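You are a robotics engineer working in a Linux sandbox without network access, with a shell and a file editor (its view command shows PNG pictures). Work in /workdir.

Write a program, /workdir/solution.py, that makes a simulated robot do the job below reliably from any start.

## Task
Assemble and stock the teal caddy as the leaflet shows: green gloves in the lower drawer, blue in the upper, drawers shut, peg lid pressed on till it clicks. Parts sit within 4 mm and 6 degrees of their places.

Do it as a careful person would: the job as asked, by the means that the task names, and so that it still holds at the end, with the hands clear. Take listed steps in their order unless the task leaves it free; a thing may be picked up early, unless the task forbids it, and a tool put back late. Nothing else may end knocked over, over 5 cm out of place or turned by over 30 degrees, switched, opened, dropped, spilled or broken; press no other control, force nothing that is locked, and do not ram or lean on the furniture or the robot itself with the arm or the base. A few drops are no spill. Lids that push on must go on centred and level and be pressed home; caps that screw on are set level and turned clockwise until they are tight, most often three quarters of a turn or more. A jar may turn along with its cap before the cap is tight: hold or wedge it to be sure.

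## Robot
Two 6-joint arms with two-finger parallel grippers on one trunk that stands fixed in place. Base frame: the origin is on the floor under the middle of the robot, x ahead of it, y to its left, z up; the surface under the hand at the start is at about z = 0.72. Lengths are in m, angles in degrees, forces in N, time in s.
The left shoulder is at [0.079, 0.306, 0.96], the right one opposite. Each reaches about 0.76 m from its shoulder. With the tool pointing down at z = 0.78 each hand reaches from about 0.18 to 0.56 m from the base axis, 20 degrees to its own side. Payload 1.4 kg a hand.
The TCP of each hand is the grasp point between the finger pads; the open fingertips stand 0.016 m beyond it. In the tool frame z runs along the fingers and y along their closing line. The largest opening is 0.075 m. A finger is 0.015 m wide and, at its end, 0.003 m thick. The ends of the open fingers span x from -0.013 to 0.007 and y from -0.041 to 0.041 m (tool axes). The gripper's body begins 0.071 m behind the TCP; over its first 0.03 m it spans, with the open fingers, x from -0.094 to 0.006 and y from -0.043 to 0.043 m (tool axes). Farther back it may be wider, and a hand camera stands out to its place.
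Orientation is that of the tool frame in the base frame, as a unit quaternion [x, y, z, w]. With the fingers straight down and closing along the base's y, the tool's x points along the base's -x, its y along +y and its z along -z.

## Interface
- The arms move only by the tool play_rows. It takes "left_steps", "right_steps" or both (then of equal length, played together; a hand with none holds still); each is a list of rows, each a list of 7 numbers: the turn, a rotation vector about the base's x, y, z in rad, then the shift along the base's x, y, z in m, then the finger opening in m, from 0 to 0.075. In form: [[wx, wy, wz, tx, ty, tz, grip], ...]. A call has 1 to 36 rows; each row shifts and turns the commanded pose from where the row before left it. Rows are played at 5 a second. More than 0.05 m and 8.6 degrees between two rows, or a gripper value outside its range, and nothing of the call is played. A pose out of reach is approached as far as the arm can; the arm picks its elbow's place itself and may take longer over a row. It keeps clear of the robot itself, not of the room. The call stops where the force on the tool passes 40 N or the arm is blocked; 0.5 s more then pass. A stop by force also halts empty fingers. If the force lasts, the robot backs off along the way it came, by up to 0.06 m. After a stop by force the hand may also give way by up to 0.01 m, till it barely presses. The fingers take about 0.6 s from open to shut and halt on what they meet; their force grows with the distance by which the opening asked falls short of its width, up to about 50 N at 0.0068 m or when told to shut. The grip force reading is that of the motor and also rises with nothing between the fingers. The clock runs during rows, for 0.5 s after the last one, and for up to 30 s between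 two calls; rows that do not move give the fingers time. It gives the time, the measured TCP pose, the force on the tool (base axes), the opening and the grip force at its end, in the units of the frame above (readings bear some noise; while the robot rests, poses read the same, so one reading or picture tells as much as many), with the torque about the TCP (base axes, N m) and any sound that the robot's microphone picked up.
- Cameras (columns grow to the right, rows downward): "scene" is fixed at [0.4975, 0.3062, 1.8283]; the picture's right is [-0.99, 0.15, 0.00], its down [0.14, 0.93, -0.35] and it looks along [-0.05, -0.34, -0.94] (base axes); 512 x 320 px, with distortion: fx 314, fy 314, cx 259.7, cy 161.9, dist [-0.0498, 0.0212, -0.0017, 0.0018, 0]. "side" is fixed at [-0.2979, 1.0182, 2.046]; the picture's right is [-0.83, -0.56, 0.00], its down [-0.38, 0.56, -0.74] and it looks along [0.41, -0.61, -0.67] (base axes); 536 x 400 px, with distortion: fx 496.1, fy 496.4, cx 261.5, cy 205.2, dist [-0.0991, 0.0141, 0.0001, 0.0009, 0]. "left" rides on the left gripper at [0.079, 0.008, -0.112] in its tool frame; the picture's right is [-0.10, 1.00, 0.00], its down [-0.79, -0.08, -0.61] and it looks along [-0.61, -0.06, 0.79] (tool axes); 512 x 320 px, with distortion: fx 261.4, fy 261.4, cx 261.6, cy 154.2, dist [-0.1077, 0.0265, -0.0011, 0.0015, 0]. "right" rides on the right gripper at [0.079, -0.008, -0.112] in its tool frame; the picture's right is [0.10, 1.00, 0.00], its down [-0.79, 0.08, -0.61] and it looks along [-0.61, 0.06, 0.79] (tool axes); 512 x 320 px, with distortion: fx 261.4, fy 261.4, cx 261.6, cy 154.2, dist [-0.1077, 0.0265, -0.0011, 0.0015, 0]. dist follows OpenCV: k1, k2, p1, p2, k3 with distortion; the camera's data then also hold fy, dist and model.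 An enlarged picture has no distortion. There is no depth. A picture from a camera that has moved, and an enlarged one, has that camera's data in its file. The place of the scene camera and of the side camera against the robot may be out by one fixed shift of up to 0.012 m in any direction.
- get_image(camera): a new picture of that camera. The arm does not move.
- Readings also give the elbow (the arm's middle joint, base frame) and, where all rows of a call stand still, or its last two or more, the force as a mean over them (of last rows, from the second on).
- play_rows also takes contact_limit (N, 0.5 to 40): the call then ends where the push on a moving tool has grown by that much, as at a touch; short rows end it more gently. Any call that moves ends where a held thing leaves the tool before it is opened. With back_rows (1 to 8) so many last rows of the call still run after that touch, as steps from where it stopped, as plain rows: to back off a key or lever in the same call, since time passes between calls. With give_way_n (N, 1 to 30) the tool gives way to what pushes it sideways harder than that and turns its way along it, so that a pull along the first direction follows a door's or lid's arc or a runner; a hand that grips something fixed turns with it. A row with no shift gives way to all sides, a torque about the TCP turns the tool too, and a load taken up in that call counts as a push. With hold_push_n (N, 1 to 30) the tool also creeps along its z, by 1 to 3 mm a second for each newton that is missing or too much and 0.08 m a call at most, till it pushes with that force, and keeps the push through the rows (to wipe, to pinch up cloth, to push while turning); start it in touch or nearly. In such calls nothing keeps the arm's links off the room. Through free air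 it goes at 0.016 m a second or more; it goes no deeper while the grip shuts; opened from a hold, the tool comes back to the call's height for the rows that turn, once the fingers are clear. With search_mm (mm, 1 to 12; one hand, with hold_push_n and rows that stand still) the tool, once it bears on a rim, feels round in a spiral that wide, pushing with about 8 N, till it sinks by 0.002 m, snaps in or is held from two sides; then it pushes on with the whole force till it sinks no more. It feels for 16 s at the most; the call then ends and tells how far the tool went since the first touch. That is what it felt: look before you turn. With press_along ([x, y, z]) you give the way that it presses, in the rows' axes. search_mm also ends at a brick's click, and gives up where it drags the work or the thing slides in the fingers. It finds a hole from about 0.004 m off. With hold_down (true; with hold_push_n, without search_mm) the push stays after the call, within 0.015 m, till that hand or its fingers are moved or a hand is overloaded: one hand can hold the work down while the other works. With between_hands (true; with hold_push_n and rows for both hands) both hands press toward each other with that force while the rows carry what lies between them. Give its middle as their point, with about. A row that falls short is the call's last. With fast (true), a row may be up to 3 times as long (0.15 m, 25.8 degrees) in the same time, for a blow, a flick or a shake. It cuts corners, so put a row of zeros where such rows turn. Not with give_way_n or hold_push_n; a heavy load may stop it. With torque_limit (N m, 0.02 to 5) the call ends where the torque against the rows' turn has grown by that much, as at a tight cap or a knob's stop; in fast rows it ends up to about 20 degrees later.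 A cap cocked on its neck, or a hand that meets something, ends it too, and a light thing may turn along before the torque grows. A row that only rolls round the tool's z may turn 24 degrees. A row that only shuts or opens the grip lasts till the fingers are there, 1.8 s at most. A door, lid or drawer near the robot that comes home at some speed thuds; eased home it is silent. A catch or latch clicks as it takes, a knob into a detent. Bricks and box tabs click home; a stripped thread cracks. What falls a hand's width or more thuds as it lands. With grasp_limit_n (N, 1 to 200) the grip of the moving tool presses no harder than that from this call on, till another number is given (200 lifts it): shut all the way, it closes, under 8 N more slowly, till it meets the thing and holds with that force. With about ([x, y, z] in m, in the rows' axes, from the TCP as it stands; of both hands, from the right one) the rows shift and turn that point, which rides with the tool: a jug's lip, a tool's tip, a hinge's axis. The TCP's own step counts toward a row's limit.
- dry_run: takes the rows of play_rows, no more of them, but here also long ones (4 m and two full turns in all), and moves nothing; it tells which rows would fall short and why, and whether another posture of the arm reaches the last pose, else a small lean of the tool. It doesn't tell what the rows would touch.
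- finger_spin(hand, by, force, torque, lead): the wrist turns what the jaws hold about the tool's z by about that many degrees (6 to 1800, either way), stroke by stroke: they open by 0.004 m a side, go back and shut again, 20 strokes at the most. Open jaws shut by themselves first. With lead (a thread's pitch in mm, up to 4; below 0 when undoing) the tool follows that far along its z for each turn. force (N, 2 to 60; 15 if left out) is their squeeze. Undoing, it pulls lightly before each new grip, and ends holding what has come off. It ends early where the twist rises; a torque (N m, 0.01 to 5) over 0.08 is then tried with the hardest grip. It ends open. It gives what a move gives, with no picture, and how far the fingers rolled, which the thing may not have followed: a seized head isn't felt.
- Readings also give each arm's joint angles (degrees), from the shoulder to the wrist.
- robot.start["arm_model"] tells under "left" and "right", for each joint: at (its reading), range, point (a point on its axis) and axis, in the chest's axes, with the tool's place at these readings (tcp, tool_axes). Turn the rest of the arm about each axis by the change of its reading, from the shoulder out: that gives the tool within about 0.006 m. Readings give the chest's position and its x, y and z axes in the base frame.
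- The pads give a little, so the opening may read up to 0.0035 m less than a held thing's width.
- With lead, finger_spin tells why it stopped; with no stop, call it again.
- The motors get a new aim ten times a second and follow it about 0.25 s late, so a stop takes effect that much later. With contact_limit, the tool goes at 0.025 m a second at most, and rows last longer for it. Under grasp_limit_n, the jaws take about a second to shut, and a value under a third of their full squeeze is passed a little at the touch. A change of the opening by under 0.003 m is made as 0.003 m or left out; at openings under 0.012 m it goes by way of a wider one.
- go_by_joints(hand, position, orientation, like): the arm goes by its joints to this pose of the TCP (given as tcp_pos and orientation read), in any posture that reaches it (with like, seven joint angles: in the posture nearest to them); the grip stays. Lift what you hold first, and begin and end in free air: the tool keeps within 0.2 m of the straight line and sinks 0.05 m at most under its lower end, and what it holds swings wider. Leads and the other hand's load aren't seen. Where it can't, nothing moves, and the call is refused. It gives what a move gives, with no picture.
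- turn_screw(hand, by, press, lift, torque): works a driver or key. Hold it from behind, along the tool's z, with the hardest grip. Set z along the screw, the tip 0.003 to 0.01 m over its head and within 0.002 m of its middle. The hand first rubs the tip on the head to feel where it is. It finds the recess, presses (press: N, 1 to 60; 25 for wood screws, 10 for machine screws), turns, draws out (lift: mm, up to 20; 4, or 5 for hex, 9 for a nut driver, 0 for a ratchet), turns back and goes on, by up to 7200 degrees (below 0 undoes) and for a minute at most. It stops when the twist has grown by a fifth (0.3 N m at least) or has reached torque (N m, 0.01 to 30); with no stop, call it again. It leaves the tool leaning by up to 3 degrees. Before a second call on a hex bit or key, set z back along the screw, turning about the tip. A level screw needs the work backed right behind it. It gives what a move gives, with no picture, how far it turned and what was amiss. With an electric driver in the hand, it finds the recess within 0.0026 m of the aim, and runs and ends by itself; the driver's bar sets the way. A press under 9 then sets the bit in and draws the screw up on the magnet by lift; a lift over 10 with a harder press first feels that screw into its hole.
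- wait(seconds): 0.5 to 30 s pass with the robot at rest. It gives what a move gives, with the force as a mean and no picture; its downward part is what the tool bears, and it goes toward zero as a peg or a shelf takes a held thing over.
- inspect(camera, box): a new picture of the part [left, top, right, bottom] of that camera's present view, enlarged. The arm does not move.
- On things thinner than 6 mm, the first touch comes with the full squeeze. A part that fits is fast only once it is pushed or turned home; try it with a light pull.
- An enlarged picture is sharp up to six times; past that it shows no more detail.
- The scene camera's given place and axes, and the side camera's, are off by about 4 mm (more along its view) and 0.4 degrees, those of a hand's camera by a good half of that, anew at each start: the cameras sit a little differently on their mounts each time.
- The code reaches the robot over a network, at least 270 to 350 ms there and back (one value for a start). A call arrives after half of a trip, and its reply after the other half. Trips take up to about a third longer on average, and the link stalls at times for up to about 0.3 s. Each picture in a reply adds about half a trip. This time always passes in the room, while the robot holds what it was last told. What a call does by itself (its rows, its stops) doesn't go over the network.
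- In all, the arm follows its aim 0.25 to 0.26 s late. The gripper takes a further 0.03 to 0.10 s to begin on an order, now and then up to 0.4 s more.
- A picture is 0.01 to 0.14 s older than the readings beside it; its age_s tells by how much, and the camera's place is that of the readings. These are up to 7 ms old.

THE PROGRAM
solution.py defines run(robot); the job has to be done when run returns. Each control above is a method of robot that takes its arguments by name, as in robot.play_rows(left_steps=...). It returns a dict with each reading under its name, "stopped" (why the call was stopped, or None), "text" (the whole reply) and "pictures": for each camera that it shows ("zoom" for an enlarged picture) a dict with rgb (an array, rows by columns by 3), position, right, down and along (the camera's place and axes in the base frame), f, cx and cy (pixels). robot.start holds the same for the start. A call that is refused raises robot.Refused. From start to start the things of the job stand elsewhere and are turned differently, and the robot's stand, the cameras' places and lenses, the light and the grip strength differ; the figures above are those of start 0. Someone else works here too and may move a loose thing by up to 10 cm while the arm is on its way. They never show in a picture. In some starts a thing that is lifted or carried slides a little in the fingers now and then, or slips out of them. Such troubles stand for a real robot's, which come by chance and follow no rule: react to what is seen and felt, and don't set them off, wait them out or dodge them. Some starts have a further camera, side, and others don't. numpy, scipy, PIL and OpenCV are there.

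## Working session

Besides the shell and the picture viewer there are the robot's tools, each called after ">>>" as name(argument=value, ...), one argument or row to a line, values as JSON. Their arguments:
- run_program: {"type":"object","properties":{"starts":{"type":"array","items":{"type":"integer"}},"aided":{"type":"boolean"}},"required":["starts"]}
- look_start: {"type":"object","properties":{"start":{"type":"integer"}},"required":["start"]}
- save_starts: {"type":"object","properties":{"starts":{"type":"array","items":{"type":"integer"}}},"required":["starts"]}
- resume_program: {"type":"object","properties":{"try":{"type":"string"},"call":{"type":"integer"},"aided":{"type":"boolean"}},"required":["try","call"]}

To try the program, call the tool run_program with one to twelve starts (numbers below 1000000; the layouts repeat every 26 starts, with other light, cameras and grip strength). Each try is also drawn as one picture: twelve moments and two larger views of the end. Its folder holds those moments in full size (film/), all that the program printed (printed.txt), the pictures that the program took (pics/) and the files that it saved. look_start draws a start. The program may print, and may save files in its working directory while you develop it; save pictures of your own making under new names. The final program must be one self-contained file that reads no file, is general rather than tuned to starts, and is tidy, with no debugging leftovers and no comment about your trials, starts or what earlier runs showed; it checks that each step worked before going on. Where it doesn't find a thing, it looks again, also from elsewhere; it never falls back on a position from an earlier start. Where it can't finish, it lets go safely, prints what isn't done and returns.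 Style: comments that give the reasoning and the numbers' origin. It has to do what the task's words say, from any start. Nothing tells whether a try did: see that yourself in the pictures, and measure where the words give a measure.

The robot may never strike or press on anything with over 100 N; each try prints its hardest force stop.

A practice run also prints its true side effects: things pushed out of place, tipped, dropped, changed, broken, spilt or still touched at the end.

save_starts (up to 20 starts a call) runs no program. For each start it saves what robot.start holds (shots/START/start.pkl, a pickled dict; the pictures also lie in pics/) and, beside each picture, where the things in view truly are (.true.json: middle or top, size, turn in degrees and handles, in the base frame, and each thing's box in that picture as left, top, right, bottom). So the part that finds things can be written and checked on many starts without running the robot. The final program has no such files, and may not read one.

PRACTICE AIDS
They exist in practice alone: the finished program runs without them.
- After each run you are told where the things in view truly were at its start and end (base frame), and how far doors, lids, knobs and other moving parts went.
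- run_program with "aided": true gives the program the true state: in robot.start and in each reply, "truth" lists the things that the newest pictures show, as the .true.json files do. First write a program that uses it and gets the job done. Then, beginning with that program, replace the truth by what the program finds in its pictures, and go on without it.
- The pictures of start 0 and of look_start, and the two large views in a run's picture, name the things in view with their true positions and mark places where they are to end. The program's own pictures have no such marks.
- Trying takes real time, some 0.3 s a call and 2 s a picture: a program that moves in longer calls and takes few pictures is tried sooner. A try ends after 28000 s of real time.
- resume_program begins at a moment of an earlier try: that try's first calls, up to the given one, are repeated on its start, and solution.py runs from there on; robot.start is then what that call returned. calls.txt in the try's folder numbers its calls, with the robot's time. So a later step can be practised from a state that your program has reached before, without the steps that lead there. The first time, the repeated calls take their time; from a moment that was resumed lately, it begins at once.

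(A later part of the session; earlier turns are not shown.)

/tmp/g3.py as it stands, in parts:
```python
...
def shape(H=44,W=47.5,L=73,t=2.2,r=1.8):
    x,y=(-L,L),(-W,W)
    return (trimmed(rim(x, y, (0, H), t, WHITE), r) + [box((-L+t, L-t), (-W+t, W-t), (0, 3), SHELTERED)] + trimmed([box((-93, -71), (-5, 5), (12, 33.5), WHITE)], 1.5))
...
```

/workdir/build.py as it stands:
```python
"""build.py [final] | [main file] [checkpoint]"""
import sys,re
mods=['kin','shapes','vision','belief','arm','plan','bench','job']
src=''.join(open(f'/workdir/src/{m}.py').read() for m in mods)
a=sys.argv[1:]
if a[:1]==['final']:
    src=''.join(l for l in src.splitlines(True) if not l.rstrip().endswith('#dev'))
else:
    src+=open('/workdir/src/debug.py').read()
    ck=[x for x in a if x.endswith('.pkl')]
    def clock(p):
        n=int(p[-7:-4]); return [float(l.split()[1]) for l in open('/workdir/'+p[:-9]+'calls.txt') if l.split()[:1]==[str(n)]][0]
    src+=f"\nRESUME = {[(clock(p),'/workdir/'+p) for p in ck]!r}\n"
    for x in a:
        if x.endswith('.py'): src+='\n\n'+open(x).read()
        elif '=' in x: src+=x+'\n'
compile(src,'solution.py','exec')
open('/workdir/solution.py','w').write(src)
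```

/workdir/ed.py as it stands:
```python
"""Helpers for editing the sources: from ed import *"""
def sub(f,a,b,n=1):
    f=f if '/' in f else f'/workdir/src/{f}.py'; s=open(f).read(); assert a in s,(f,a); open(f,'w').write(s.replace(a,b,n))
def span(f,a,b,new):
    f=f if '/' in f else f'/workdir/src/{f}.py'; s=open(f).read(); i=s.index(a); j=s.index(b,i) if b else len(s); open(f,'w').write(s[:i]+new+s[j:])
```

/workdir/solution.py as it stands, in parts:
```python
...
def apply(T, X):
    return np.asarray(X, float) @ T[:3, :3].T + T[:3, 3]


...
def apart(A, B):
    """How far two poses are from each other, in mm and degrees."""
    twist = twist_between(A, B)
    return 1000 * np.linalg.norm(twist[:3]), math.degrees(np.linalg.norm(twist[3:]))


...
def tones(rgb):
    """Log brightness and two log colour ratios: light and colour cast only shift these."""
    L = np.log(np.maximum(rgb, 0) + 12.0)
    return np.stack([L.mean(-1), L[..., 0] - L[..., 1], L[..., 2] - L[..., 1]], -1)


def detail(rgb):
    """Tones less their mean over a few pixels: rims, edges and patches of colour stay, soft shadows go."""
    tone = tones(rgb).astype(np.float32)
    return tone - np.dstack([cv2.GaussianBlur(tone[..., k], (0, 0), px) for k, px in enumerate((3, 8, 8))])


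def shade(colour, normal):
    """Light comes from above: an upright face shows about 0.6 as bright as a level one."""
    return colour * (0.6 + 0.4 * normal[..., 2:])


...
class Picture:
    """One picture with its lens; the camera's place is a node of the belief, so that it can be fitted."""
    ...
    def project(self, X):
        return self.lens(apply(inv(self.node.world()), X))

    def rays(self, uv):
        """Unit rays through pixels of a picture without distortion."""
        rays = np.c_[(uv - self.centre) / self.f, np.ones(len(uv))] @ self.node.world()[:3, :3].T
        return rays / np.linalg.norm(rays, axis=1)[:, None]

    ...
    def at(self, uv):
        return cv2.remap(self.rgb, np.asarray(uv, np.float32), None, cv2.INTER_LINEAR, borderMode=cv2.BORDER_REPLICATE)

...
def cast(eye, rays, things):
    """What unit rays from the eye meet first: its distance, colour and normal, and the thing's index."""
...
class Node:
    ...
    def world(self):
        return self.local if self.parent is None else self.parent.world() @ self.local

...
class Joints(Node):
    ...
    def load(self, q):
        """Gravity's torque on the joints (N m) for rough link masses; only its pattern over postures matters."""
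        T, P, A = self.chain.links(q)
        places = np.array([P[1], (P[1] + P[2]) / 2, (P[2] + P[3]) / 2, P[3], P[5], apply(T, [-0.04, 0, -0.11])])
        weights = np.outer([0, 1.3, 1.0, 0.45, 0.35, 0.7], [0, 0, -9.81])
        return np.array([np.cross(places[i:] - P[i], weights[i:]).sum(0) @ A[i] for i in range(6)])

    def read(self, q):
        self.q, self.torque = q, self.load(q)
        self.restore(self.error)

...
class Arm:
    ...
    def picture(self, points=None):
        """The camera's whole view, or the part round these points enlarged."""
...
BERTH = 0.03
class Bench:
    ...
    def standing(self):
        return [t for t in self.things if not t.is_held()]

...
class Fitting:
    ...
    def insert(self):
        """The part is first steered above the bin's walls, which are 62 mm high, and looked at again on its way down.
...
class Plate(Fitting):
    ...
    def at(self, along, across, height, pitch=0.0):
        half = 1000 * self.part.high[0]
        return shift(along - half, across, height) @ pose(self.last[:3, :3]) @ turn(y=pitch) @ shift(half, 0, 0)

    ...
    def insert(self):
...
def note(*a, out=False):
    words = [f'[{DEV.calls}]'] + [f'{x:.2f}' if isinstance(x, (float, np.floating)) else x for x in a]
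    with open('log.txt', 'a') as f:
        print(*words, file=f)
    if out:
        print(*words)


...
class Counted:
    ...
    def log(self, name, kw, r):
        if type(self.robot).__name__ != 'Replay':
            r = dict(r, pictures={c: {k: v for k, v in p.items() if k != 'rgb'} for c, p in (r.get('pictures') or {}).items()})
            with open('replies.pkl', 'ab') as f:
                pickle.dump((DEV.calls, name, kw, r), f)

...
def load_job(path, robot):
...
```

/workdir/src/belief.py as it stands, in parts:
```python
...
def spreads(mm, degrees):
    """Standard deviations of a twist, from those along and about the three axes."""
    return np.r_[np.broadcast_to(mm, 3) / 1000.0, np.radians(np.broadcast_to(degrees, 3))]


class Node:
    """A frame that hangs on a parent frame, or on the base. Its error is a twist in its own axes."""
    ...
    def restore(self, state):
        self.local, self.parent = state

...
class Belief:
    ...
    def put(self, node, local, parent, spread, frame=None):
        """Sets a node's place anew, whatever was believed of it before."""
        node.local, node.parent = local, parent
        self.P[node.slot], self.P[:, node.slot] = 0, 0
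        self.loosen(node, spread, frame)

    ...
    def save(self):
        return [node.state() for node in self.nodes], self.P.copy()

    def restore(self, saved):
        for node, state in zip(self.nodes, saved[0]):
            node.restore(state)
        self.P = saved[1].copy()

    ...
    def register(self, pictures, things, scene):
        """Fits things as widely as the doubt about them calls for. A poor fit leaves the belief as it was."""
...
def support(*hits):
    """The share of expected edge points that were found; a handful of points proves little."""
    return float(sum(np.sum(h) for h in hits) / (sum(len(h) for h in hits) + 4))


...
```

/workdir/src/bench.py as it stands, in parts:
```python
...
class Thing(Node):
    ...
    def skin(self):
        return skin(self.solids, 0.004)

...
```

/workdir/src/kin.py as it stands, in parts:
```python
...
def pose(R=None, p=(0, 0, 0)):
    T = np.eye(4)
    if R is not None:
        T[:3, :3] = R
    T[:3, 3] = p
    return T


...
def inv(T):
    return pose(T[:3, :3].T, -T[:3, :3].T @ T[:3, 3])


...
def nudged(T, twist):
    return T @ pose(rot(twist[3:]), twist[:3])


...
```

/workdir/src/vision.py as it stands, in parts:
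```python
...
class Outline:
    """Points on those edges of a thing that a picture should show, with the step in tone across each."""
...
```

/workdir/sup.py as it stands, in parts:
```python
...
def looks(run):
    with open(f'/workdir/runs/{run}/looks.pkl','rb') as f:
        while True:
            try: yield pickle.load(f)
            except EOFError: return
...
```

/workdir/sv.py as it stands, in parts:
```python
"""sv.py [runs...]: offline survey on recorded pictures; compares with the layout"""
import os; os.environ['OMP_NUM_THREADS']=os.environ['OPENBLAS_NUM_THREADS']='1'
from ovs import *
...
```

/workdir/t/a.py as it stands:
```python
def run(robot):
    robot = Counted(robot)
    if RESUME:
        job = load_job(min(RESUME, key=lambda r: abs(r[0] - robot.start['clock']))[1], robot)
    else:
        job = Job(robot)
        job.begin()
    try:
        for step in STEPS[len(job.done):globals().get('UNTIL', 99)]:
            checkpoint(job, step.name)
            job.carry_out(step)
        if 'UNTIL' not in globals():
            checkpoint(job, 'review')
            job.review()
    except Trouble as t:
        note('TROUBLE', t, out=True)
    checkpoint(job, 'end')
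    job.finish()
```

View /tmp/v1.png

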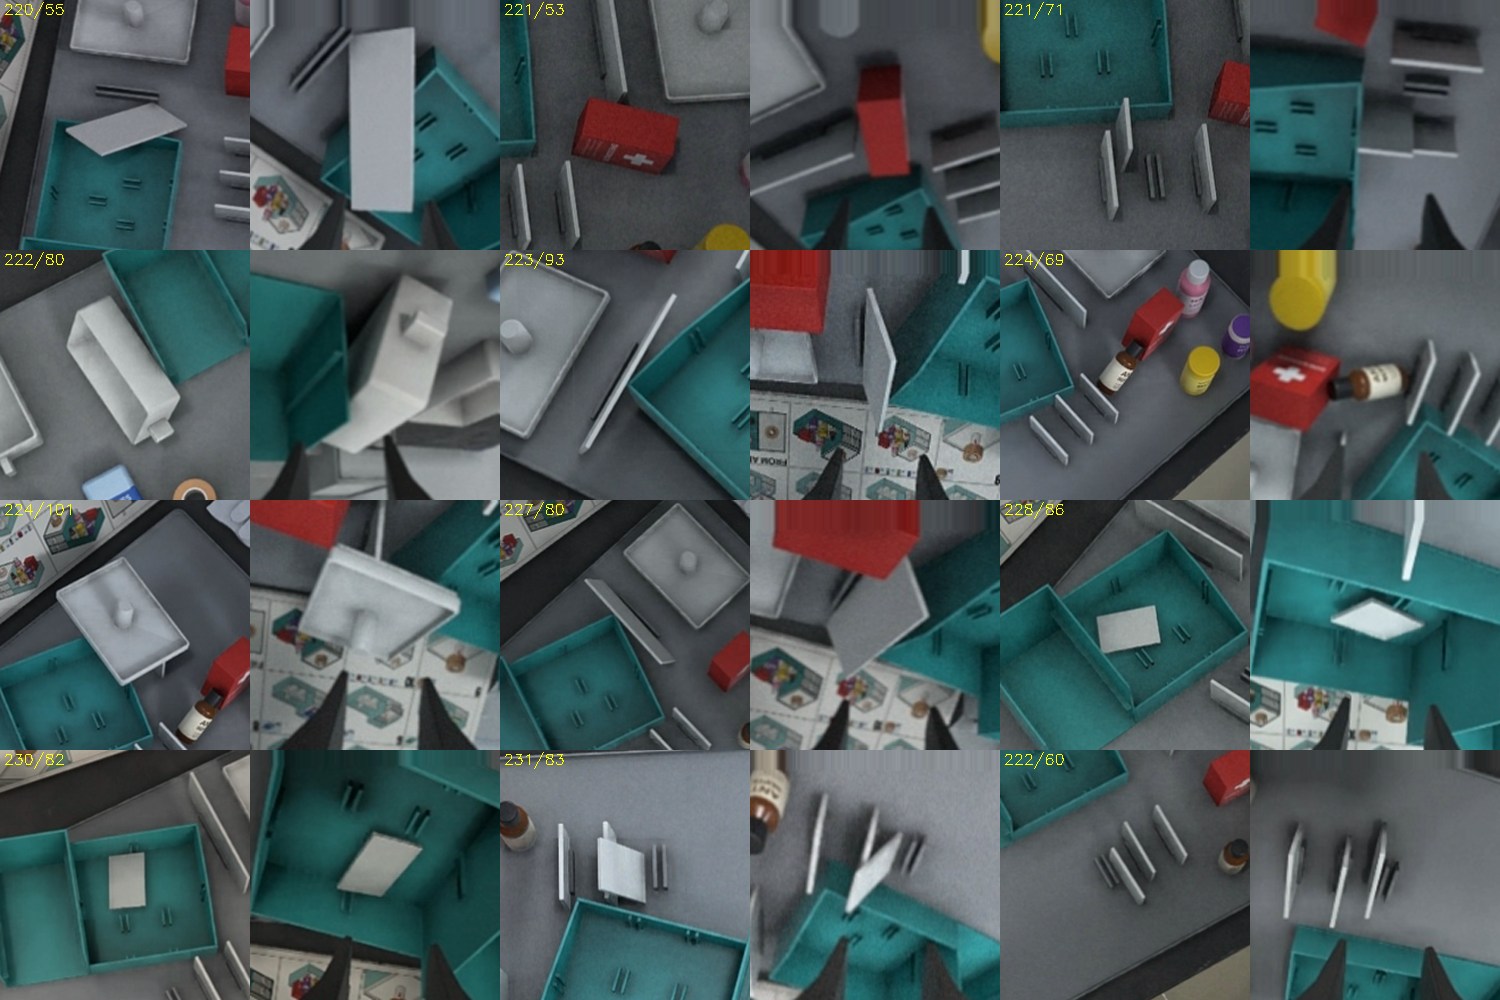

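```bash
cd /workdir; cat > src/rescue.py <<'E'


# ---------------------------------------------------------------- parts that have fallen over

class Evidence:
    """Pixels of an enlarged picture, with how badly the known scene accounts for each."""

    def __init__(self, picture, scene, points, step):
        """It covers the part of the picture that holds these points, with rays about step (m) apart."""
        self.eye = picture.node.world()[:3, 3]
        uv = np.clip(picture.project(points), 0, picture.size - 1)
        pitch = step * picture.f[0] / np.linalg.norm(points.mean(0) - self.eye)
        uv = np.dstack(np.meshgrid(*(np.arange(a, b + 1, pitch) for a, b in zip(uv.min(0), uv.max(0)))))
        self.shape, self.rays = uv.shape[:2], picture.rays(uv.reshape(-1, 2))
        self.depth, colour, normal, which = cast(self.eye, self.rays, scene)
        expected, self.seen = tones(shade(colour, normal)), tones(picture.at(uv)).reshape(-1, 3)
        self.seen -= np.median((self.seen - expected)[which >= 0], 0)
        # The known things may be a ray off. Of the room beyond the tray nothing is known.
        shifted = [np.roll(expected.reshape(*self.shape, 3), k, (0, 1)).reshape(-1, 3) for k in itertools.product((-1, 0, 1), repeat=2)]
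        self.misfit = np.min([misfit(self.seen, e, 0.6) for e in shifted], 0) * (which >= 0)
        self.area = (1000 * step) ** 2

    def gain(self, model):
        """How much better (mm2 of pixels) the picture is accounted for with this thing in it."""
        corners = apply(model.world(), model.ball) - self.eye
        ...
E
cat > /tmp/f0.py <<'E'
import sys,re,pickle,glob,time,os; sys.path.insert(0,'/workdir')
os.environ['OMP_NUM_THREADS']=os.environ['OPENBLAS_NUM_THREADS']='1'
exec(open('/workdir/solution.py').read().replace("open('log.txt', 'a')","open('/tmp/log.txt','a')"))
cv2.setNumThreads(0)
def looks(d):
    f=open(d+'/looks.pkl','rb'); out=[]
    while True:
        try: out.append(pickle.load(f))
        except EOFError: return out
CASES=[(220,55,'long',(552,-148,782),76),(221,53,'red',(514,-361,752),90),(221,71,'short',(487,-235,758),90),(222,80,'drawer',(513,153,776),69),(223,93,'long',(617,-246,765),21),(224,69,'brown',(465,-203,758),53),(224,101,'lid',(617,-204,806),8),(227,80,'long',(665,-294,764),26),(228,86,'short',(611,-80,736),86),(230,82,'short',(671,-85,735),75),(231,83,'short',(513,-102,755),90),(222,60,'short',(385,-85,747),180)]
def load_case(k):
    s,c,kind,X,tilt=CASES[k]; d=f'/workdir/runs/035_start{s}'
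    L=looks(d); i=next(k for k,l in enumerate(L) if l['call']==c and l['name']=='survey')
    job=load_job(f"{d}/ck{L[i+1]['call']:03d}.pkl",None); job.berth=BERTH
    p=L[i]['pics'][0]; over=Picture(dict(p,rgb=cv2.imdecode(p['rgb'],1)),job.overhead); over.detail=detail(over.rgb)
    p=L[i+1]['pics'][0]; K=np.array([[p['f'],0,p['cx']],[0,p['fy'],p['cy']],[0,0,1]]); K2=K.copy(); K2[:2]*=2; K2[1,1]=K2[0,0]
    rgb=cv2.remap(cv2.imdecode(p['rgb'],1),*cv2.initUndistortRectifyMap(K,np.array(p['dist']),None,K2,(1024,640),cv2.CV_32FC1),cv2.INTER_CUBIC)
    arm=next(a for a in job.arms if a.hand==L[i+1]['name'])
    hand=Picture(dict(rgb=rgb,f=K2[0,0],cx=K2[0,2],cy=K2[1,2]),arm.camera)
    thing=[t for t in job.missing if t.kind==kind][-1]
    return job,thing,over,hand,np.array(X)/1000,tilt
E
cat > /tmp/f1.py <<'E'
exec(open('/tmp/f0.py').read())
tiles=[]
for k in range(12):
    job,thing,over,hand,X,tilt=load_case(k); row=[]
    for pic in over,hand:
        scene=job.scene() if pic is hand else job.standing()+[job.tray]
        eye=pic.node.world()[:3,3]; c=pic.project(X[None])[0]; r=0.11*pic.f[0]/np.linalg.norm(X-eye)
        uv=np.dstack(np.meshgrid(np.linspace(-r,r,124),np.linspace(-r,r,124)))+c
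        depth,colour,normal,which=cast(eye,pic.rays(uv.reshape(-1,2)),scene)
        e=tones(shade(colour,normal)); s=tones(pic.at(uv)).reshape(-1,3); g=np.median((s-e)[which>=0],0); d=(s-g-e).reshape(124,124,3)
        print(k,g.round(2),end=' ')
        row+= [np.clip(128+d[...,:1].repeat(3,2)*160,0,255), np.clip(128+np.dstack([d[...,2],0*d[...,0],d[...,1]])*160,0,255)]
    tiles.append(np.hstack(row).astype(np.uint8))
cv2.imwrite('/tmp/v1.png',np.vstack([np.hstack(tiles[k:k+3]) for k in range(0,12,3)]))
E
python3 build.py t/a.py; python3 /tmp/f1.py
```

```text
0 [-0.45 -0.02  0.04] 0 [-0.28 -0.01  0.03] 1 [-0.69 -0.03  0.  ] 1 [-0.6  -0.03  0.03] 2 [-0.54 -0.02  0.01] 2 [-0.45 -0.04  0.03] 3 [-0.23 -0.02 -0.02] 3 [-0.34 -0.02 -0.02] 4 [-0.47 -0.04  0.02] 4 [-0.3  -0.06  0.03] 5 [-0.47 -0.03  0.03] 5 [-0.34 -0.04  0.01] 6 [-0.37 -0.04  0.03] 6 [-0.16 -0.03  0.01] 7 [-0.6  -0.05  0.01] 7 [-0.23 -0.03  0.02] 8 [-0.44  0.22 -0.01] 8 [0.01 0.08 0.02] 9 [-0.4   0.38 -0.03] 9 [-0.48  0.21 -0.03] 10 [-0.13 -0.03  0.02] 10 [-0.05 -0.01  0.01] 11 [-0.43 -0.03 -0.02] 11 [-0.27 -0.03 -0.01] 
```

View /tmp/v1.png

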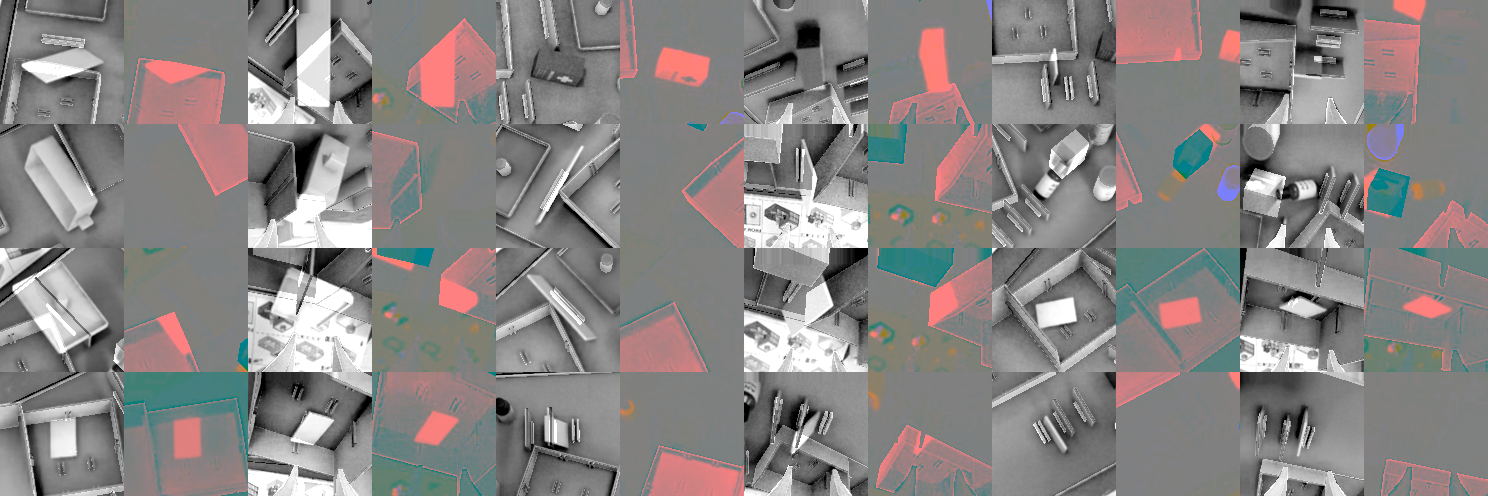

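```bash
cd /workdir; cat > src/rescue.py <<'E'


# ---------------------------------------------------------------- parts that have fallen over

def misfit(seen, expected):
    """From 0 to 1: how unlike tones are to the expected ones. Shadows darken, and strong colours vary more."""
    change = seen - expected
    light = change[:, 0] / np.where(change[:, 0] < 0, 0.9, 0.4)
    hue = np.linalg.norm(change[:, 1:], axis=1) / (0.15 + 0.6 * np.linalg.norm(expected[:, 1:], axis=1))
    return np.minimum(light ** 2 + hue ** 2, 1)


class Evidence:
    """Rays about step (m) apart through an enlarged picture, with how badly the known scene accounts for each."""

    def __init__(self, picture, scene, middle, step):
        self.eye = picture.node.world()[:3, 3]
        pitch = step * picture.f[0] / np.linalg.norm(middle - self.eye)
        uv = np.dstack(np.meshgrid(*(np.arange(0, n, pitch) for n in picture.size)))
        rays, seen = picture.rays(uv.reshape(-1, 2)), tones(picture.at(uv)).reshape(-1, 3)
        depth, colour, normal, which = cast(self.eye, rays, scene)
        expected = tones(shade(colour, normal))
        seen -= np.median((seen - expected)[which == 0], 0)
        for k in set(which):
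            expected[which == k] += np.median((seen - expected)[which == k], 0)
        # The known things may be a ray off. Of the room beyond the tray nothing is known.
        near = [np.roll(expected.reshape(*uv.shape[:2], 3), k, (0, 1)).reshape(-1, 3) for k in itertools.product((-1, 0, 1), repeat=2)]
        odd = np.min([misfit(seen, tone) for tone in near], 0)
        self.rays, self.seen, self.depth, self.odd = (a[which >= 0] for a in (rays, seen, depth, odd))
        self.uv = uv.reshape(-1, 2)[which >= 0]  #dev
        self.area = (1000 * step) ** 2

    def gain(self, thing, T):
        """How many more mm2 of the picture are accounted for with the thing at pose T."""
        way = apply(T, (thing.low + thing.high) / 2) - self.eye
        reach = np.sqrt(max(way @ way - np.sum((thing.high - thing.low) ** 2) / 4, 0))
        i = np.flatnonzero(self.rays @ way > reach)
        depth, colour, normal, which = cast(self.eye, self.rays[i], [Node(T, None, thing.solids)])
        shown = (which == 0) & (depth < self.depth[i])
        return self.area * np.sum(self.odd[i[shown]] - misfit(self.seen[i[shown]], tones(shade(colour[shown], normal[shown]))) - 0.05)

    def clues(self, thing):
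        """For each ray, how much better one of the thing's colours accounts for it."""
        colours = {tuple(s.colour * light) for s in thing.solids for light in (0.7, 1)}
        return np.maximum(self.odd - np.min([misfit(self.seen, tones(np.array([colour]))) for colour in colours], 0) - 0.1, 0)


def fallen_poses(thing, evidences, relief, spots, rounds):
    """Tries a thing in random turns about these spots, and breeds the poses that account best for the pictures.

    Each pose is slid along the first camera's ray till it rests on something. Gives (gain, pose), best first.
    """
    rng, middle = np.random.default_rng(0), pose(None, (thing.low + thing.high) / 2)
    points, eye = skin(thing.solids, 0.008), evidences[0].eye

    def rated(T):
        ray = (eye - T[:3, 3]) / (eye[2] - T[2, 3])
        rise = relief.rise([T @ inv(middle)], points, 0)[0]
        T = pose(None, ray * rise * rng.uniform(0, 1)) @ T
        rise = relief.rise([T @ inv(middle)], points, 0)[0]
        return sum(e.gain(thing, T @ inv(middle)) for e in evidences) - (1000 * rise / 1.5) ** 2, T

    pool = [rated(pose(R, spot)) for R, spot in zip(Rotation.random(len(spots), rng).as_matrix(), spots)]
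    for k in range(rounds + 1):
        size, kept = 0.8 ** k, []
        for gain, T in sorted(pool, key=lambda pair: -pair[0]):
            if len(kept) < max(30 * size, 8) and all(max(apart(T, other)) > 25 * size for _, other in kept):
                kept.append((gain, T))
        if k == rounds:
            return [(gain, T @ inv(middle)) for gain, T in kept]
        pool = kept + [rated(nudged(T, rng.normal(size=6) * size * spreads(6, 18) * rng.uniform(0.2, 1, 6)))
                       for _, T in kept for _ in range(300 // len(kept))]
E
sed -i "s/'bench','job'/'bench','rescue','job'/" build.py
cat > /tmp/f2.py <<'E'
exec(open('/tmp/f0.py').read())
def draw(pic,thing,T,X,scene):
    im=np.ascontiguousarray(np.clip(pic.rgb[:,:,::-1]*1.3,0,255).astype(np.uint8))
    o=Outline(pic,Node(T,None,thing.solids),[],3.0)
    for u,v in o.uv: cv2.circle(im,(int(round(u)),int(round(v))),1,(0,0,255),-1)
    c=pic.project(X[None])[0]; r=int(0.1*pic.f[0]/np.linalg.norm(X-pic.node.world()[:3,3]))
    return cv2.resize(cv2.getRectSubPix(im,(2*r,2*r),tuple(c)),(186,186),interpolation=cv2.INTER_AREA)
def one(k):
    job,thing,over,hand,X,tilt=load_case(k); t0=time.time()
    relief=job.relief(); rng=np.random.default_rng(0)
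    e1=Evidence(over,[job.tray]+job.standing(),X,0.003)
    w=e1.clues(thing)
    P=e1.eye+e1.rays*(e1.depth-0.02)[:,None]
    w=w*np.exp(-np.sum((P-thing.world()[:3,3])[:,:2]**2,1)/(2*0.1**2))
    spots=P[rng.choice(len(P),1200,p=w**2/np.sum(w**2))]
    f1=fallen_poses(thing,[e1],relief,spots,6); t1=time.time()
    mid=lambda T: apply(T,(thing.low+thing.high)/2)
    e2=Evidence(hand,job.scene(),X,0.003)
    f2=fallen_poses(thing,[e1,e2],relief,mid(f1[0][1])+rng.normal(size=(1000,3))*0.008,10); t2=time.time()
    txt=f'{k} {thing.kind} true tilt {tilt} {t1-t0:.0f}s {t2-t1:.0f}s'
    for f in f1,f2:
        txt+='\n    '+' '.join(f'{g:.0f}:{np.round(1000*(mid(T)-X)).astype(int)}/{math.degrees(math.acos(T[2,2])):.0f}' for g,T in f[:4])
    ev=np.zeros(over.rgb.shape,np.uint8)
    for (u,v),x in zip(e1.uv,e1.clues(thing)): cv2.circle(ev,(int(u),int(v)),2,(int(255*x),)*3,-1)
    c=over.project(X[None])[0]; ev=cv2.resize(cv2.getRectSubPix(ev,(300,300),tuple(c)),(186,186))
    return txt,np.hstack([ev,draw(over,thing,f1[0][1],X,0),draw(over,thing,f2[0][1],X,0),draw(hand,thing,f2[0][1],X,0)])
import multiprocessing
tiles=[]
with multiprocessing.Pool(2) as p:
    for txt,im in p.imap(one,range(12)): print(txt,flush=True); tiles.append(im)
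cv2.imwrite('/tmp/v1.png',np.vstack([np.hstack(tiles[k:k+2]) for k in range(0,12,2)]))
E
python3 build.py t/a.py; time python3 /tmp/f2.py
```

```text
0 long true tilt 76 3s 7s
    3974:[-6  3  1]/102 3884:[-9  0 -4]/70 3843:[-12   1   3]/68 3817:[-9  7  7]/106
    11598:[-6  3  1]/76 11549:[-5  4  0]/105 11545:[-5  3  0]/78 11538:[-4  4  2]/75
1 red true tilt 90 3s 5s
    1020:[-11   4   5]/86 1003:[-11   3   4]/92 994:[-11   4  12]/86 977:[-12   3   5]/86
    1610:[-10   3   2]/87 1608:[-10   2   2]/93 1603:[-11   2   2]/93 1599:[-11   3   2]/96
2 short true tilt 90 2s 3s
    735:[-18 234  -8]/134 726:[-20 234  -8]/135 726:[-19 233  -7]/135 726:[-20 236  -3]/131
    829:[-22 189 -15]/41 825:[-23 188 -11]/39 824:[-22 188 -15]/44 822:[-24 187 -11]/36
3 drawer true tilt 69 9s 21s
    8889:[-27   0  88]/66 8816:[-24   0  82]/67 8809:[-8  2  2]/69 8791:[ 6  4 14]/73
    10057:[-8  1  7]/70 10052:[-12   2  11]/72 10047:[-9  1  5]/70 10002:[-9  2 10]/70
4 long true tilt 21 3s 5s
    740:[-127  228   17]/137 727:[-121  228   25]/124 721:[-123  228   27]/131 716:[-126  222   24]/132
    1300:[-122  267   27]/125 1299:[-122  267   26]/121 1297:[-120  269   26]/123 1296:[-121  267   26]/125
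5 brown true tilt 53 3s 5s
    723:[ 0 10 42]/74 707:[ 1 10 43]/72 703:[ 1 10 40]/72 701:[ 0 10 42]/75
    645:[ 5 -3 11]/45 622:[ 4 -4 14]/44 617:[ 6 -3 15]/48 605:[ 4 -3 13]/47
6 lid true tilt 8 9s 19s
    8003:[ 6 -2 17]/136 7954:[ 9 -3  6]/142 7936:[ 2  1 28]/130 7933:[ 4 -1 24]/140
    10758:[ 4 -5 11]/21 10752:[ 2 -4 13]/21 10626:[ 1 -3 15]/21 10568:[ 2 -4 14]/18
7 long true tilt 26 2s 5s
    572:[-2 -3  1]/17 570:[-4 -1 14]/28 547:[-6 -1 19]/34 493:[-4 -3  5]/20
    2235:[-3 -6  2]/21 2214:[ 0 -4 -2]/15 2182:[ 2 -5 -4]/16 2172:[ 1 -6  0]/19
8 short true tilt 86 2s 4s
    2434:[-6  1 -3]/89 2423:[-8  3  2]/92 2415:[-7  4  2]/90 2404:[-7  2  0]/91
    3711:[-7  2 -1]/87 3710:[-7  2  0]/86 3707:[-6  3  0]/94 3702:[-6  3 -1]/88
9 short true tilt 75 2s 4s
    2412:[-16   4  22]/75 2402:[-16   4  24]/68 2380:[-14   3  20]/80 2363:[-16   4  22]/114
    4318:[-9  2 -1]/107 4297:[-9  2  0]/107 4293:[-9  2  0]/107 4291:[-9  2  0]/110
10 short true tilt 90 3s 5s
    1369:[ 38 245  -4]/53 1346:[ 38 244  -7]/59 1346:[ 45 234  -1]/114 1341:[ 47 233  -2]/110
    1415:[ 52 245  28]/120 1407:[ 51 239  30]/124 1402:[ 51 239  28]/121 1398:[ 52 246  29]/119
11 short true tilt 180 2s 4s
    1480:[ 58 239  -4]/63 1475:[ 59 244  -7]/60 1474:[ 59 238  -8]/60 1473:[ 60 238  -7]/66
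    2084:[ 55 232  -7]/51 2068:[ 56 234  -8]/55 2067:[ 55 235 -10]/52 2064:[ 56 234  -9]/52
real	1m7.223s
user	2m10.502s
sys	0m0.548s
```

View /tmp/v1.png

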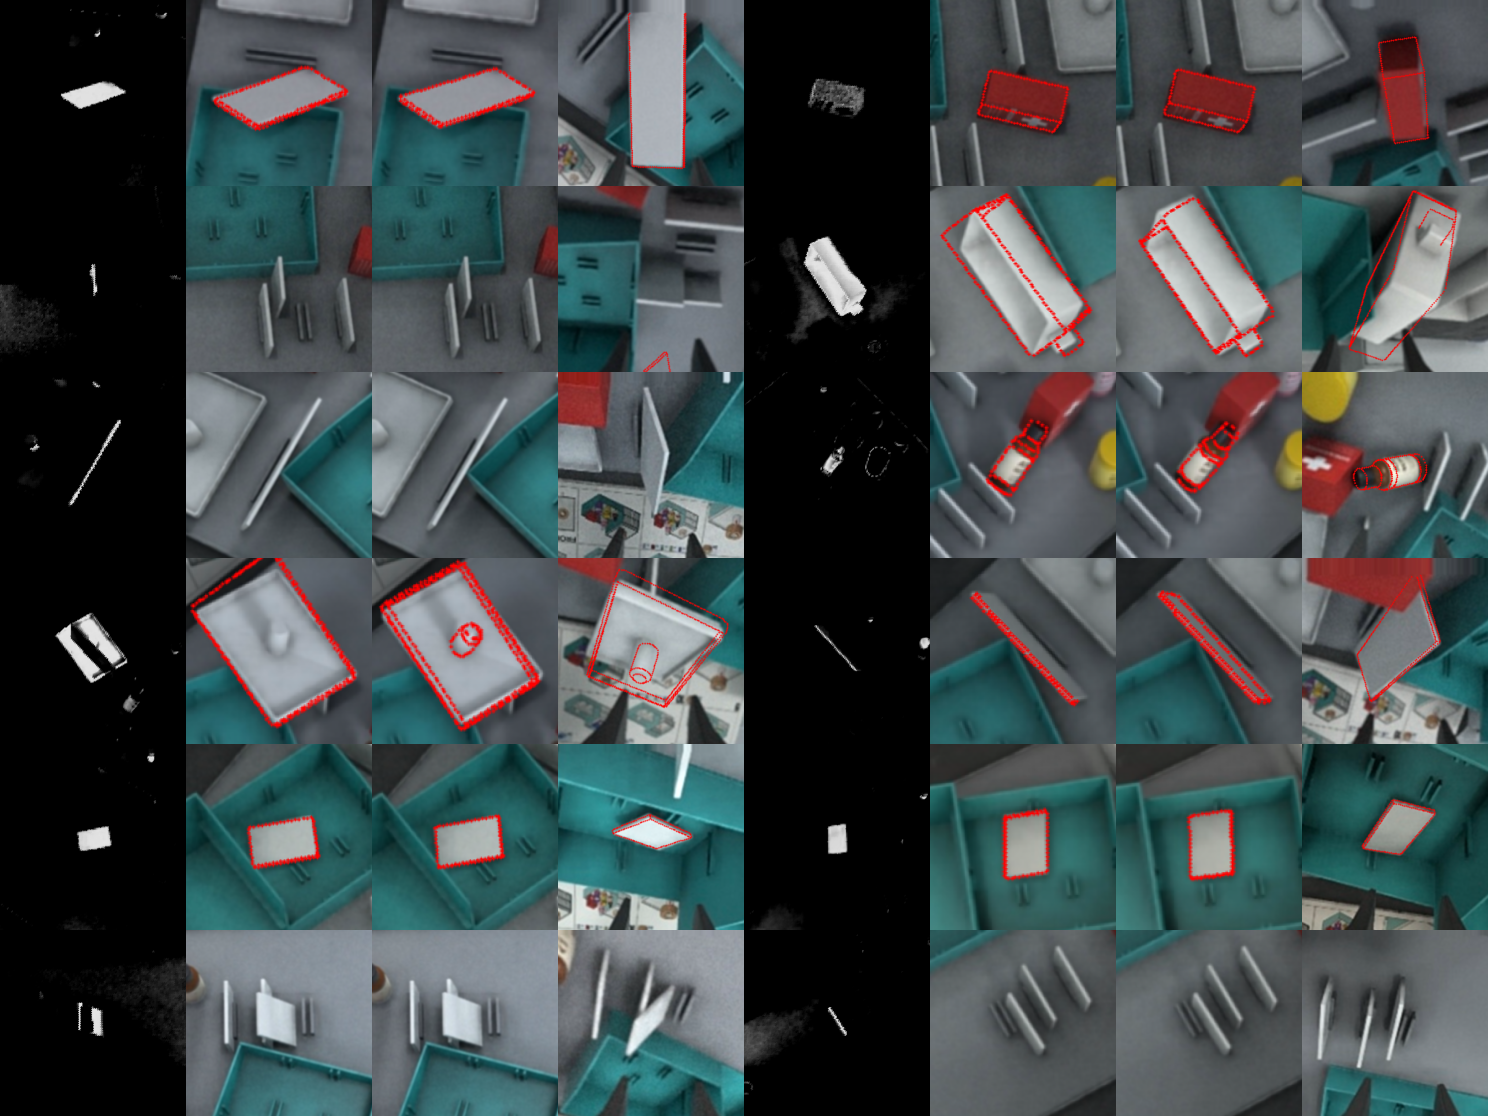

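```bash
cd /workdir; cat > /tmp/e1.py <<'E'
from ed import *
sub('rescue','''        seen -= np.median((seen - expected)[which == 0], 0)
        for k in set(which):
            expected[which == k] += np.median((seen - expected)[which == k], 0)
''','''        # Each known thing gets the cast that it shows, and the brightness of its parts that aren't in shadow.
        casts = {k: np.percentile((seen - expected)[which == k], (80, 50, 50), 0).diagonal() for k in set(which)}
        expected += np.array([casts[k] for k in which])
        seen, expected = seen - casts.get(0, 0), expected - casts.get(0, 0)
''')
E
python3 /tmp/e1.py; python3 build.py t/a.py
cat > /tmp/f2.py <<'E'
exec(open('/tmp/f0.py').read())
def draw(pic,thing,T,X,scene):
    im=np.ascontiguousarray(np.clip(pic.rgb[:,:,::-1]*1.3,0,255).astype(np.uint8))
    o=Outline(pic,Node(T,None,thing.solids),[],5.0)
    for u,v in o.uv: cv2.circle(im,(int(round(u)),int(round(v))),1,(0,0,255),-1)
    c=pic.project(X[None])[0]; r=int(0.09*pic.f[0]/np.linalg.norm(X-pic.node.world()[:3,3]))
    return cv2.resize(cv2.getRectSubPix(im,(2*r,2*r),tuple(c)),(250,250),interpolation=cv2.INTER_AREA)
def one(k):
    job,thing,over,hand,X,tilt=load_case(k); t0=time.time()
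    relief=job.relief(); rng=np.random.default_rng(0); belief=job.belief
    e1=Evidence(over,[job.tray]+job.standing(),X,0.003)
    w=e1.clues(thing)
    P=e1.eye+e1.rays*(e1.depth-0.02)[:,None]
    w=w*np.exp(-np.sum((P-thing.world()[:3,3])[:,:2]**2,1)/(2*0.1**2))
    spots=P[rng.choice(len(P),1200,p=w**2/np.sum(w**2))]
    f1=fallen_poses(thing,[e1],relief,spots,6); t1=time.time()
    mid=lambda T: apply(T,(thing.low+thing.high)/2)
    e2=Evidence(hand,job.scene(),X,0.003)
    f2=fallen_poses(thing,[e1,e2],relief,mid(f1[0][1])+rng.normal(size=(1000,3))*0.008,8); t2=time.time()
    txt=f'{k} {thing.kind} true tilt {tilt} {t1-t0:.0f}s {t2-t1:.0f}s'
    for f in f1,f2:
        txt+='\n    '+' '.join(f'{g:.0f}:{np.round(1000*(mid(T)-X)).astype(int)}/{math.degrees(math.acos(T[2,2])):.0f}' for g,T in f[:4])
    job.things.append(thing); saved=belief.save(); fits=[]
    for g,T in f2:
        belief.put(thing,inv(job.tray.world())@T,job.tray,spreads(4,5),pose(None,(thing.low+thing.high)/2))
        h=belief.register([over,hand],[thing],job.scene()).get(thing,[])
        fits.append((support(h),len(h),thing.world(),e1.gain(thing,thing.world())+e2.gain(thing,thing.world()))); belief.restore(saved)
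    txt+=f'\n  {time.time()-t2:.0f}s '+' '.join(f'{s:.2f}/{n}/{g:.0f}:{np.round(1000*(mid(T)-X)).astype(int)}/{math.degrees(math.acos(T[2,2])):.0f}' for s,n,T,g in fits[:6])
    T=max(fits,key=lambda f:f[0])[2]
    return txt,np.hstack([draw(over,thing,T,X,0),draw(hand,thing,T,X,0)])
import multiprocessing
tiles=[]
with multiprocessing.Pool(2) as p:
    for txt,im in p.imap(one,range(12)): print(txt,flush=True); tiles.append(im)
cv2.imwrite('/tmp/v1.png',np.vstack([np.hstack(tiles[k:k+3]) for k in range(0,12,3)]))
E
time python3 /tmp/f2.py
```

```text
0 long true tilt 76 3s 6s
    2646:[-6 10 17]/109 2592:[-2 10 12]/104 2574:[-3 14 24]/95 2520:[ 4 13 15]/100
    8569:[-6  3  2]/76 8526:[-5  3  3]/73 8495:[-4  3  2]/74 8476:[-5  3  1]/77
  0s 0.95/126/8634:[-5  3  0]/76 0.94/125/8643:[-5  3  0]/75 0.95/126/8632:[-5  3  0]/75 0.94/126/8623:[-5  3  0]/76 0.95/125/8627:[-5  3  0]/104 0.94/126/8626:[-5  3  0]/75
1 red true tilt 90 3s 4s
    2236:[-14   3  12]/97 2198:[-18   9  23]/95 2163:[-9  3 10]/86 2161:[-14   2  13]/104
    4143:[-11   3   1]/87 4131:[-11   3   0]/90 4116:[-11   2   3]/92 4107:[-10   2   2]/91
  2s 0.76/111/4139:[-10   2   0]/90 0.77/91/4139:[-10   2  -1]/90 0.75/136/4116:[-10   2   0]/90 0.77/128/4122:[-10   2   0]/90 0.77/116/4131:[-10   2   0]/90 0.77/125/4115:[-10   2   0]/90
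2 short true tilt 90 2s 3s
    134:[-11   4  33]/71 133:[-13   1  22]/125 117:[-12   2  30]/127 108:[-19   2  25]/113
    -183:[-17  24  45]/101 -193:[-14  23  48]/78 -194:[-15  25  39]/81 -195:[-12  23  34]/88
  2s 0.14/53/-183:[-17  24  45]/101 0.14/55/-191:[-14  23  48]/78 0.15/54/-193:[-15  25  39]/81 0.13/56/-195:[-12  23  34]/88 0.15/58/-197:[-15  25  45]/86 0.11/58/-179:[-13  27  40]/88
3 drawer true tilt 69 8s 16s
    8379:[-6  2 12]/72 8197:[-7  3 15]/73 8197:[-18   0  36]/73 8135:[-10   2   5]/74
    8226:[-9  1  3]/70 8118:[-6  3  1]/70 8113:[-8  1  5]/71 7996:[-10   1  10]/72
  2s 0.76/229/8059:[-5  1  1]/70 0.77/228/8039:[-5  1  1]/70 0.77/223/8050:[-5  1  1]/70 0.66/241/7980:[-9  0  7]/69 0.75/229/8053:[-5  1  1]/70 0.68/228/7878:[11  2  2]/70
4 long true tilt 21 2s 4s
    118:[-41  14  33]/59 114:[-57  15  35]/109 95:[-34  18  48]/80 89:[-51  16  38]/107
    139:[-36  17  46]/69 132:[-22  13  31]/50 131:[-23  13  29]/43 121:[-35  16  41]/70
  3s 0.46/94/104:[-35  16  45]/70 0.51/117/126:[-22  13  33]/51 0.51/116/57:[-19  11  32]/46 0.46/83/112:[-35  15  41]/71 0.47/121/-84:[-24   7  23]/37 0.45/88/49:[-44  17  51]/103
5 brown true tilt 53 2s 5s
    878:[ 1  9 40]/73 874:[ 3  6 36]/61 872:[ 1  9 40]/74 871:[ 0  9 40]/74
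    1315:[ 5 -6 10]/48 1260:[ 4 -6 11]/50 1254:[ 4 -6 12]/43 1237:[ 4 -5 14]/49
  3s 0.69/135/1721:[ 9 -6  6]/51 0.68/139/1695:[ 8 -6  7]/52 0.64/129/1657:[ 8 -6  9]/50 0.62/134/1621:[ 7 -6  9]/50 0.69/127/1658:[ 8 -6  9]/50 0.62/131/1661:[ 7 -6  9]/51
6 lid true tilt 8 10s 18s
    4076:[-20  32  63]/68 4003:[-18  30  61]/63 3957:[-19  33  67]/69 3914:[-16  29  56]/62
    5890:[-14   7  46]/54 5843:[-12   7  47]/55 5842:[-18   6  48]/58 5825:[-14   7  49]/56
  5s 0.37/289/5892:[-14   7  46]/54 0.37/287/5845:[-12   7  47]/55 0.35/287/5843:[-18   6  48]/58 0.38/295/5825:[-14   7  49]/56 0.38/325/5820:[-13   6  46]/51 0.38/283/5801:[-11   6  47]/58
7 long true tilt 26 3s 6s
    68:[-11   7  39]/74 65:[-11   5  38]/81 50:[-12   6  39]/110 33:[ 2  5 40]/114
    1707:[-1  0  1]/9 1685:[ 0 -1 -4]/8 1684:[ 0 -2  1]/14 1663:[-2 -2 -5]/171
  2s 0.61/91/1771:[-1 -2 -1]/9 0.61/89/1735:[ 1 -1 -2]/9 0.78/95/986:[-2 -8 -1]/26 0.62/83/1729:[-2 -1 -3]/171 0.62/90/1760:[ 0 -1 -1]/8 0.86/103/1080:[-3 -8 -1]/155
8 short true tilt 86 2s 3s
    2422:[-11   7  12]/33 2420:[-13   8  17]/34 2416:[-12   7  13]/144 2412:[-14   9  17]/143
    3460:[-6  3 -1]/88 3452:[-6  2  0]/92 3444:[-6  3  0]/88 3425:[-7  2  0]/89
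  0s 0.90/92/3423:[-6  3 -1]/86 0.89/89/3423:[-6  3 -1]/94 0.89/89/3420:[-6  3 -1]/86 0.89/87/3413:[-7  3 -1]/86 0.90/91/3423:[-6  3 -1]/94 0.89/89/3414:[-6  3 -1]/94
9 short true tilt 75 2s 3s
    2266:[-16   3  21]/104 2254:[-17   4  24]/113 2220:[-17   4  24]/84 2219:[-17   5  28]/116
    3805:[-11   2   3]/67 3793:[-11   2   4]/67 3792:[-10   1   2]/71 3768:[-10   1   3]/69
  0s 0.84/54/3754:[-11   2   2]/73 0.82/53/3705:[-12   2   3]/73 0.84/54/3773:[-10   2   1]/74 0.82/53/3744:[-11   2   2]/73 0.82/53/3765:[-10   2   1]/74 0.84/54/3742:[-10   2   1]/73
10 short true tilt 90 2s 4s
    252:[-3 -3  4]/88 248:[-2 -2  5]/91 237:[ 0 -2 23]/50 234:[ 2  0 35]/59
    410:[-4 -3  5]/91 403:[-5 -2  4]/84 403:[-5 -3  2]/99 399:[-4 -2  1]/95
  1s 0.91/65/377:[-4 -2  1]/90 0.89/64/376:[-4 -2  2]/88 0.85/53/369:[-4 -2  1]/93 0.90/49/388:[-3 -2  1]/90 0.90/53/381:[-3 -2  1]/90 0.88/66/371:[-3 -2  1]/91
11 short true tilt 180 2s 3s
    203:[-1 -1 18]/134 199:[ 6 -2  8]/21 198:[-5  0 22]/117 197:[-3 -1 16]/138
    300:[-1 -1  1]/3 285:[1 1 2]/174 277:[-2 -3  1]/7 275:[-2 -1  2]/4
  1s 0.85/44/345:[-3 -1  0]/1 0.78/43/285:[0 1 1]/174 0.76/34/280:[-4 -4  0]/8 0.86/54/346:[-3  0  0]/1 0.84/52/327:[-5 -1  1]/4 0.85/50/321:[-4 -1  1]/5
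real	1m11.202s
user	2m17.705s
sys	0m0.613s
```

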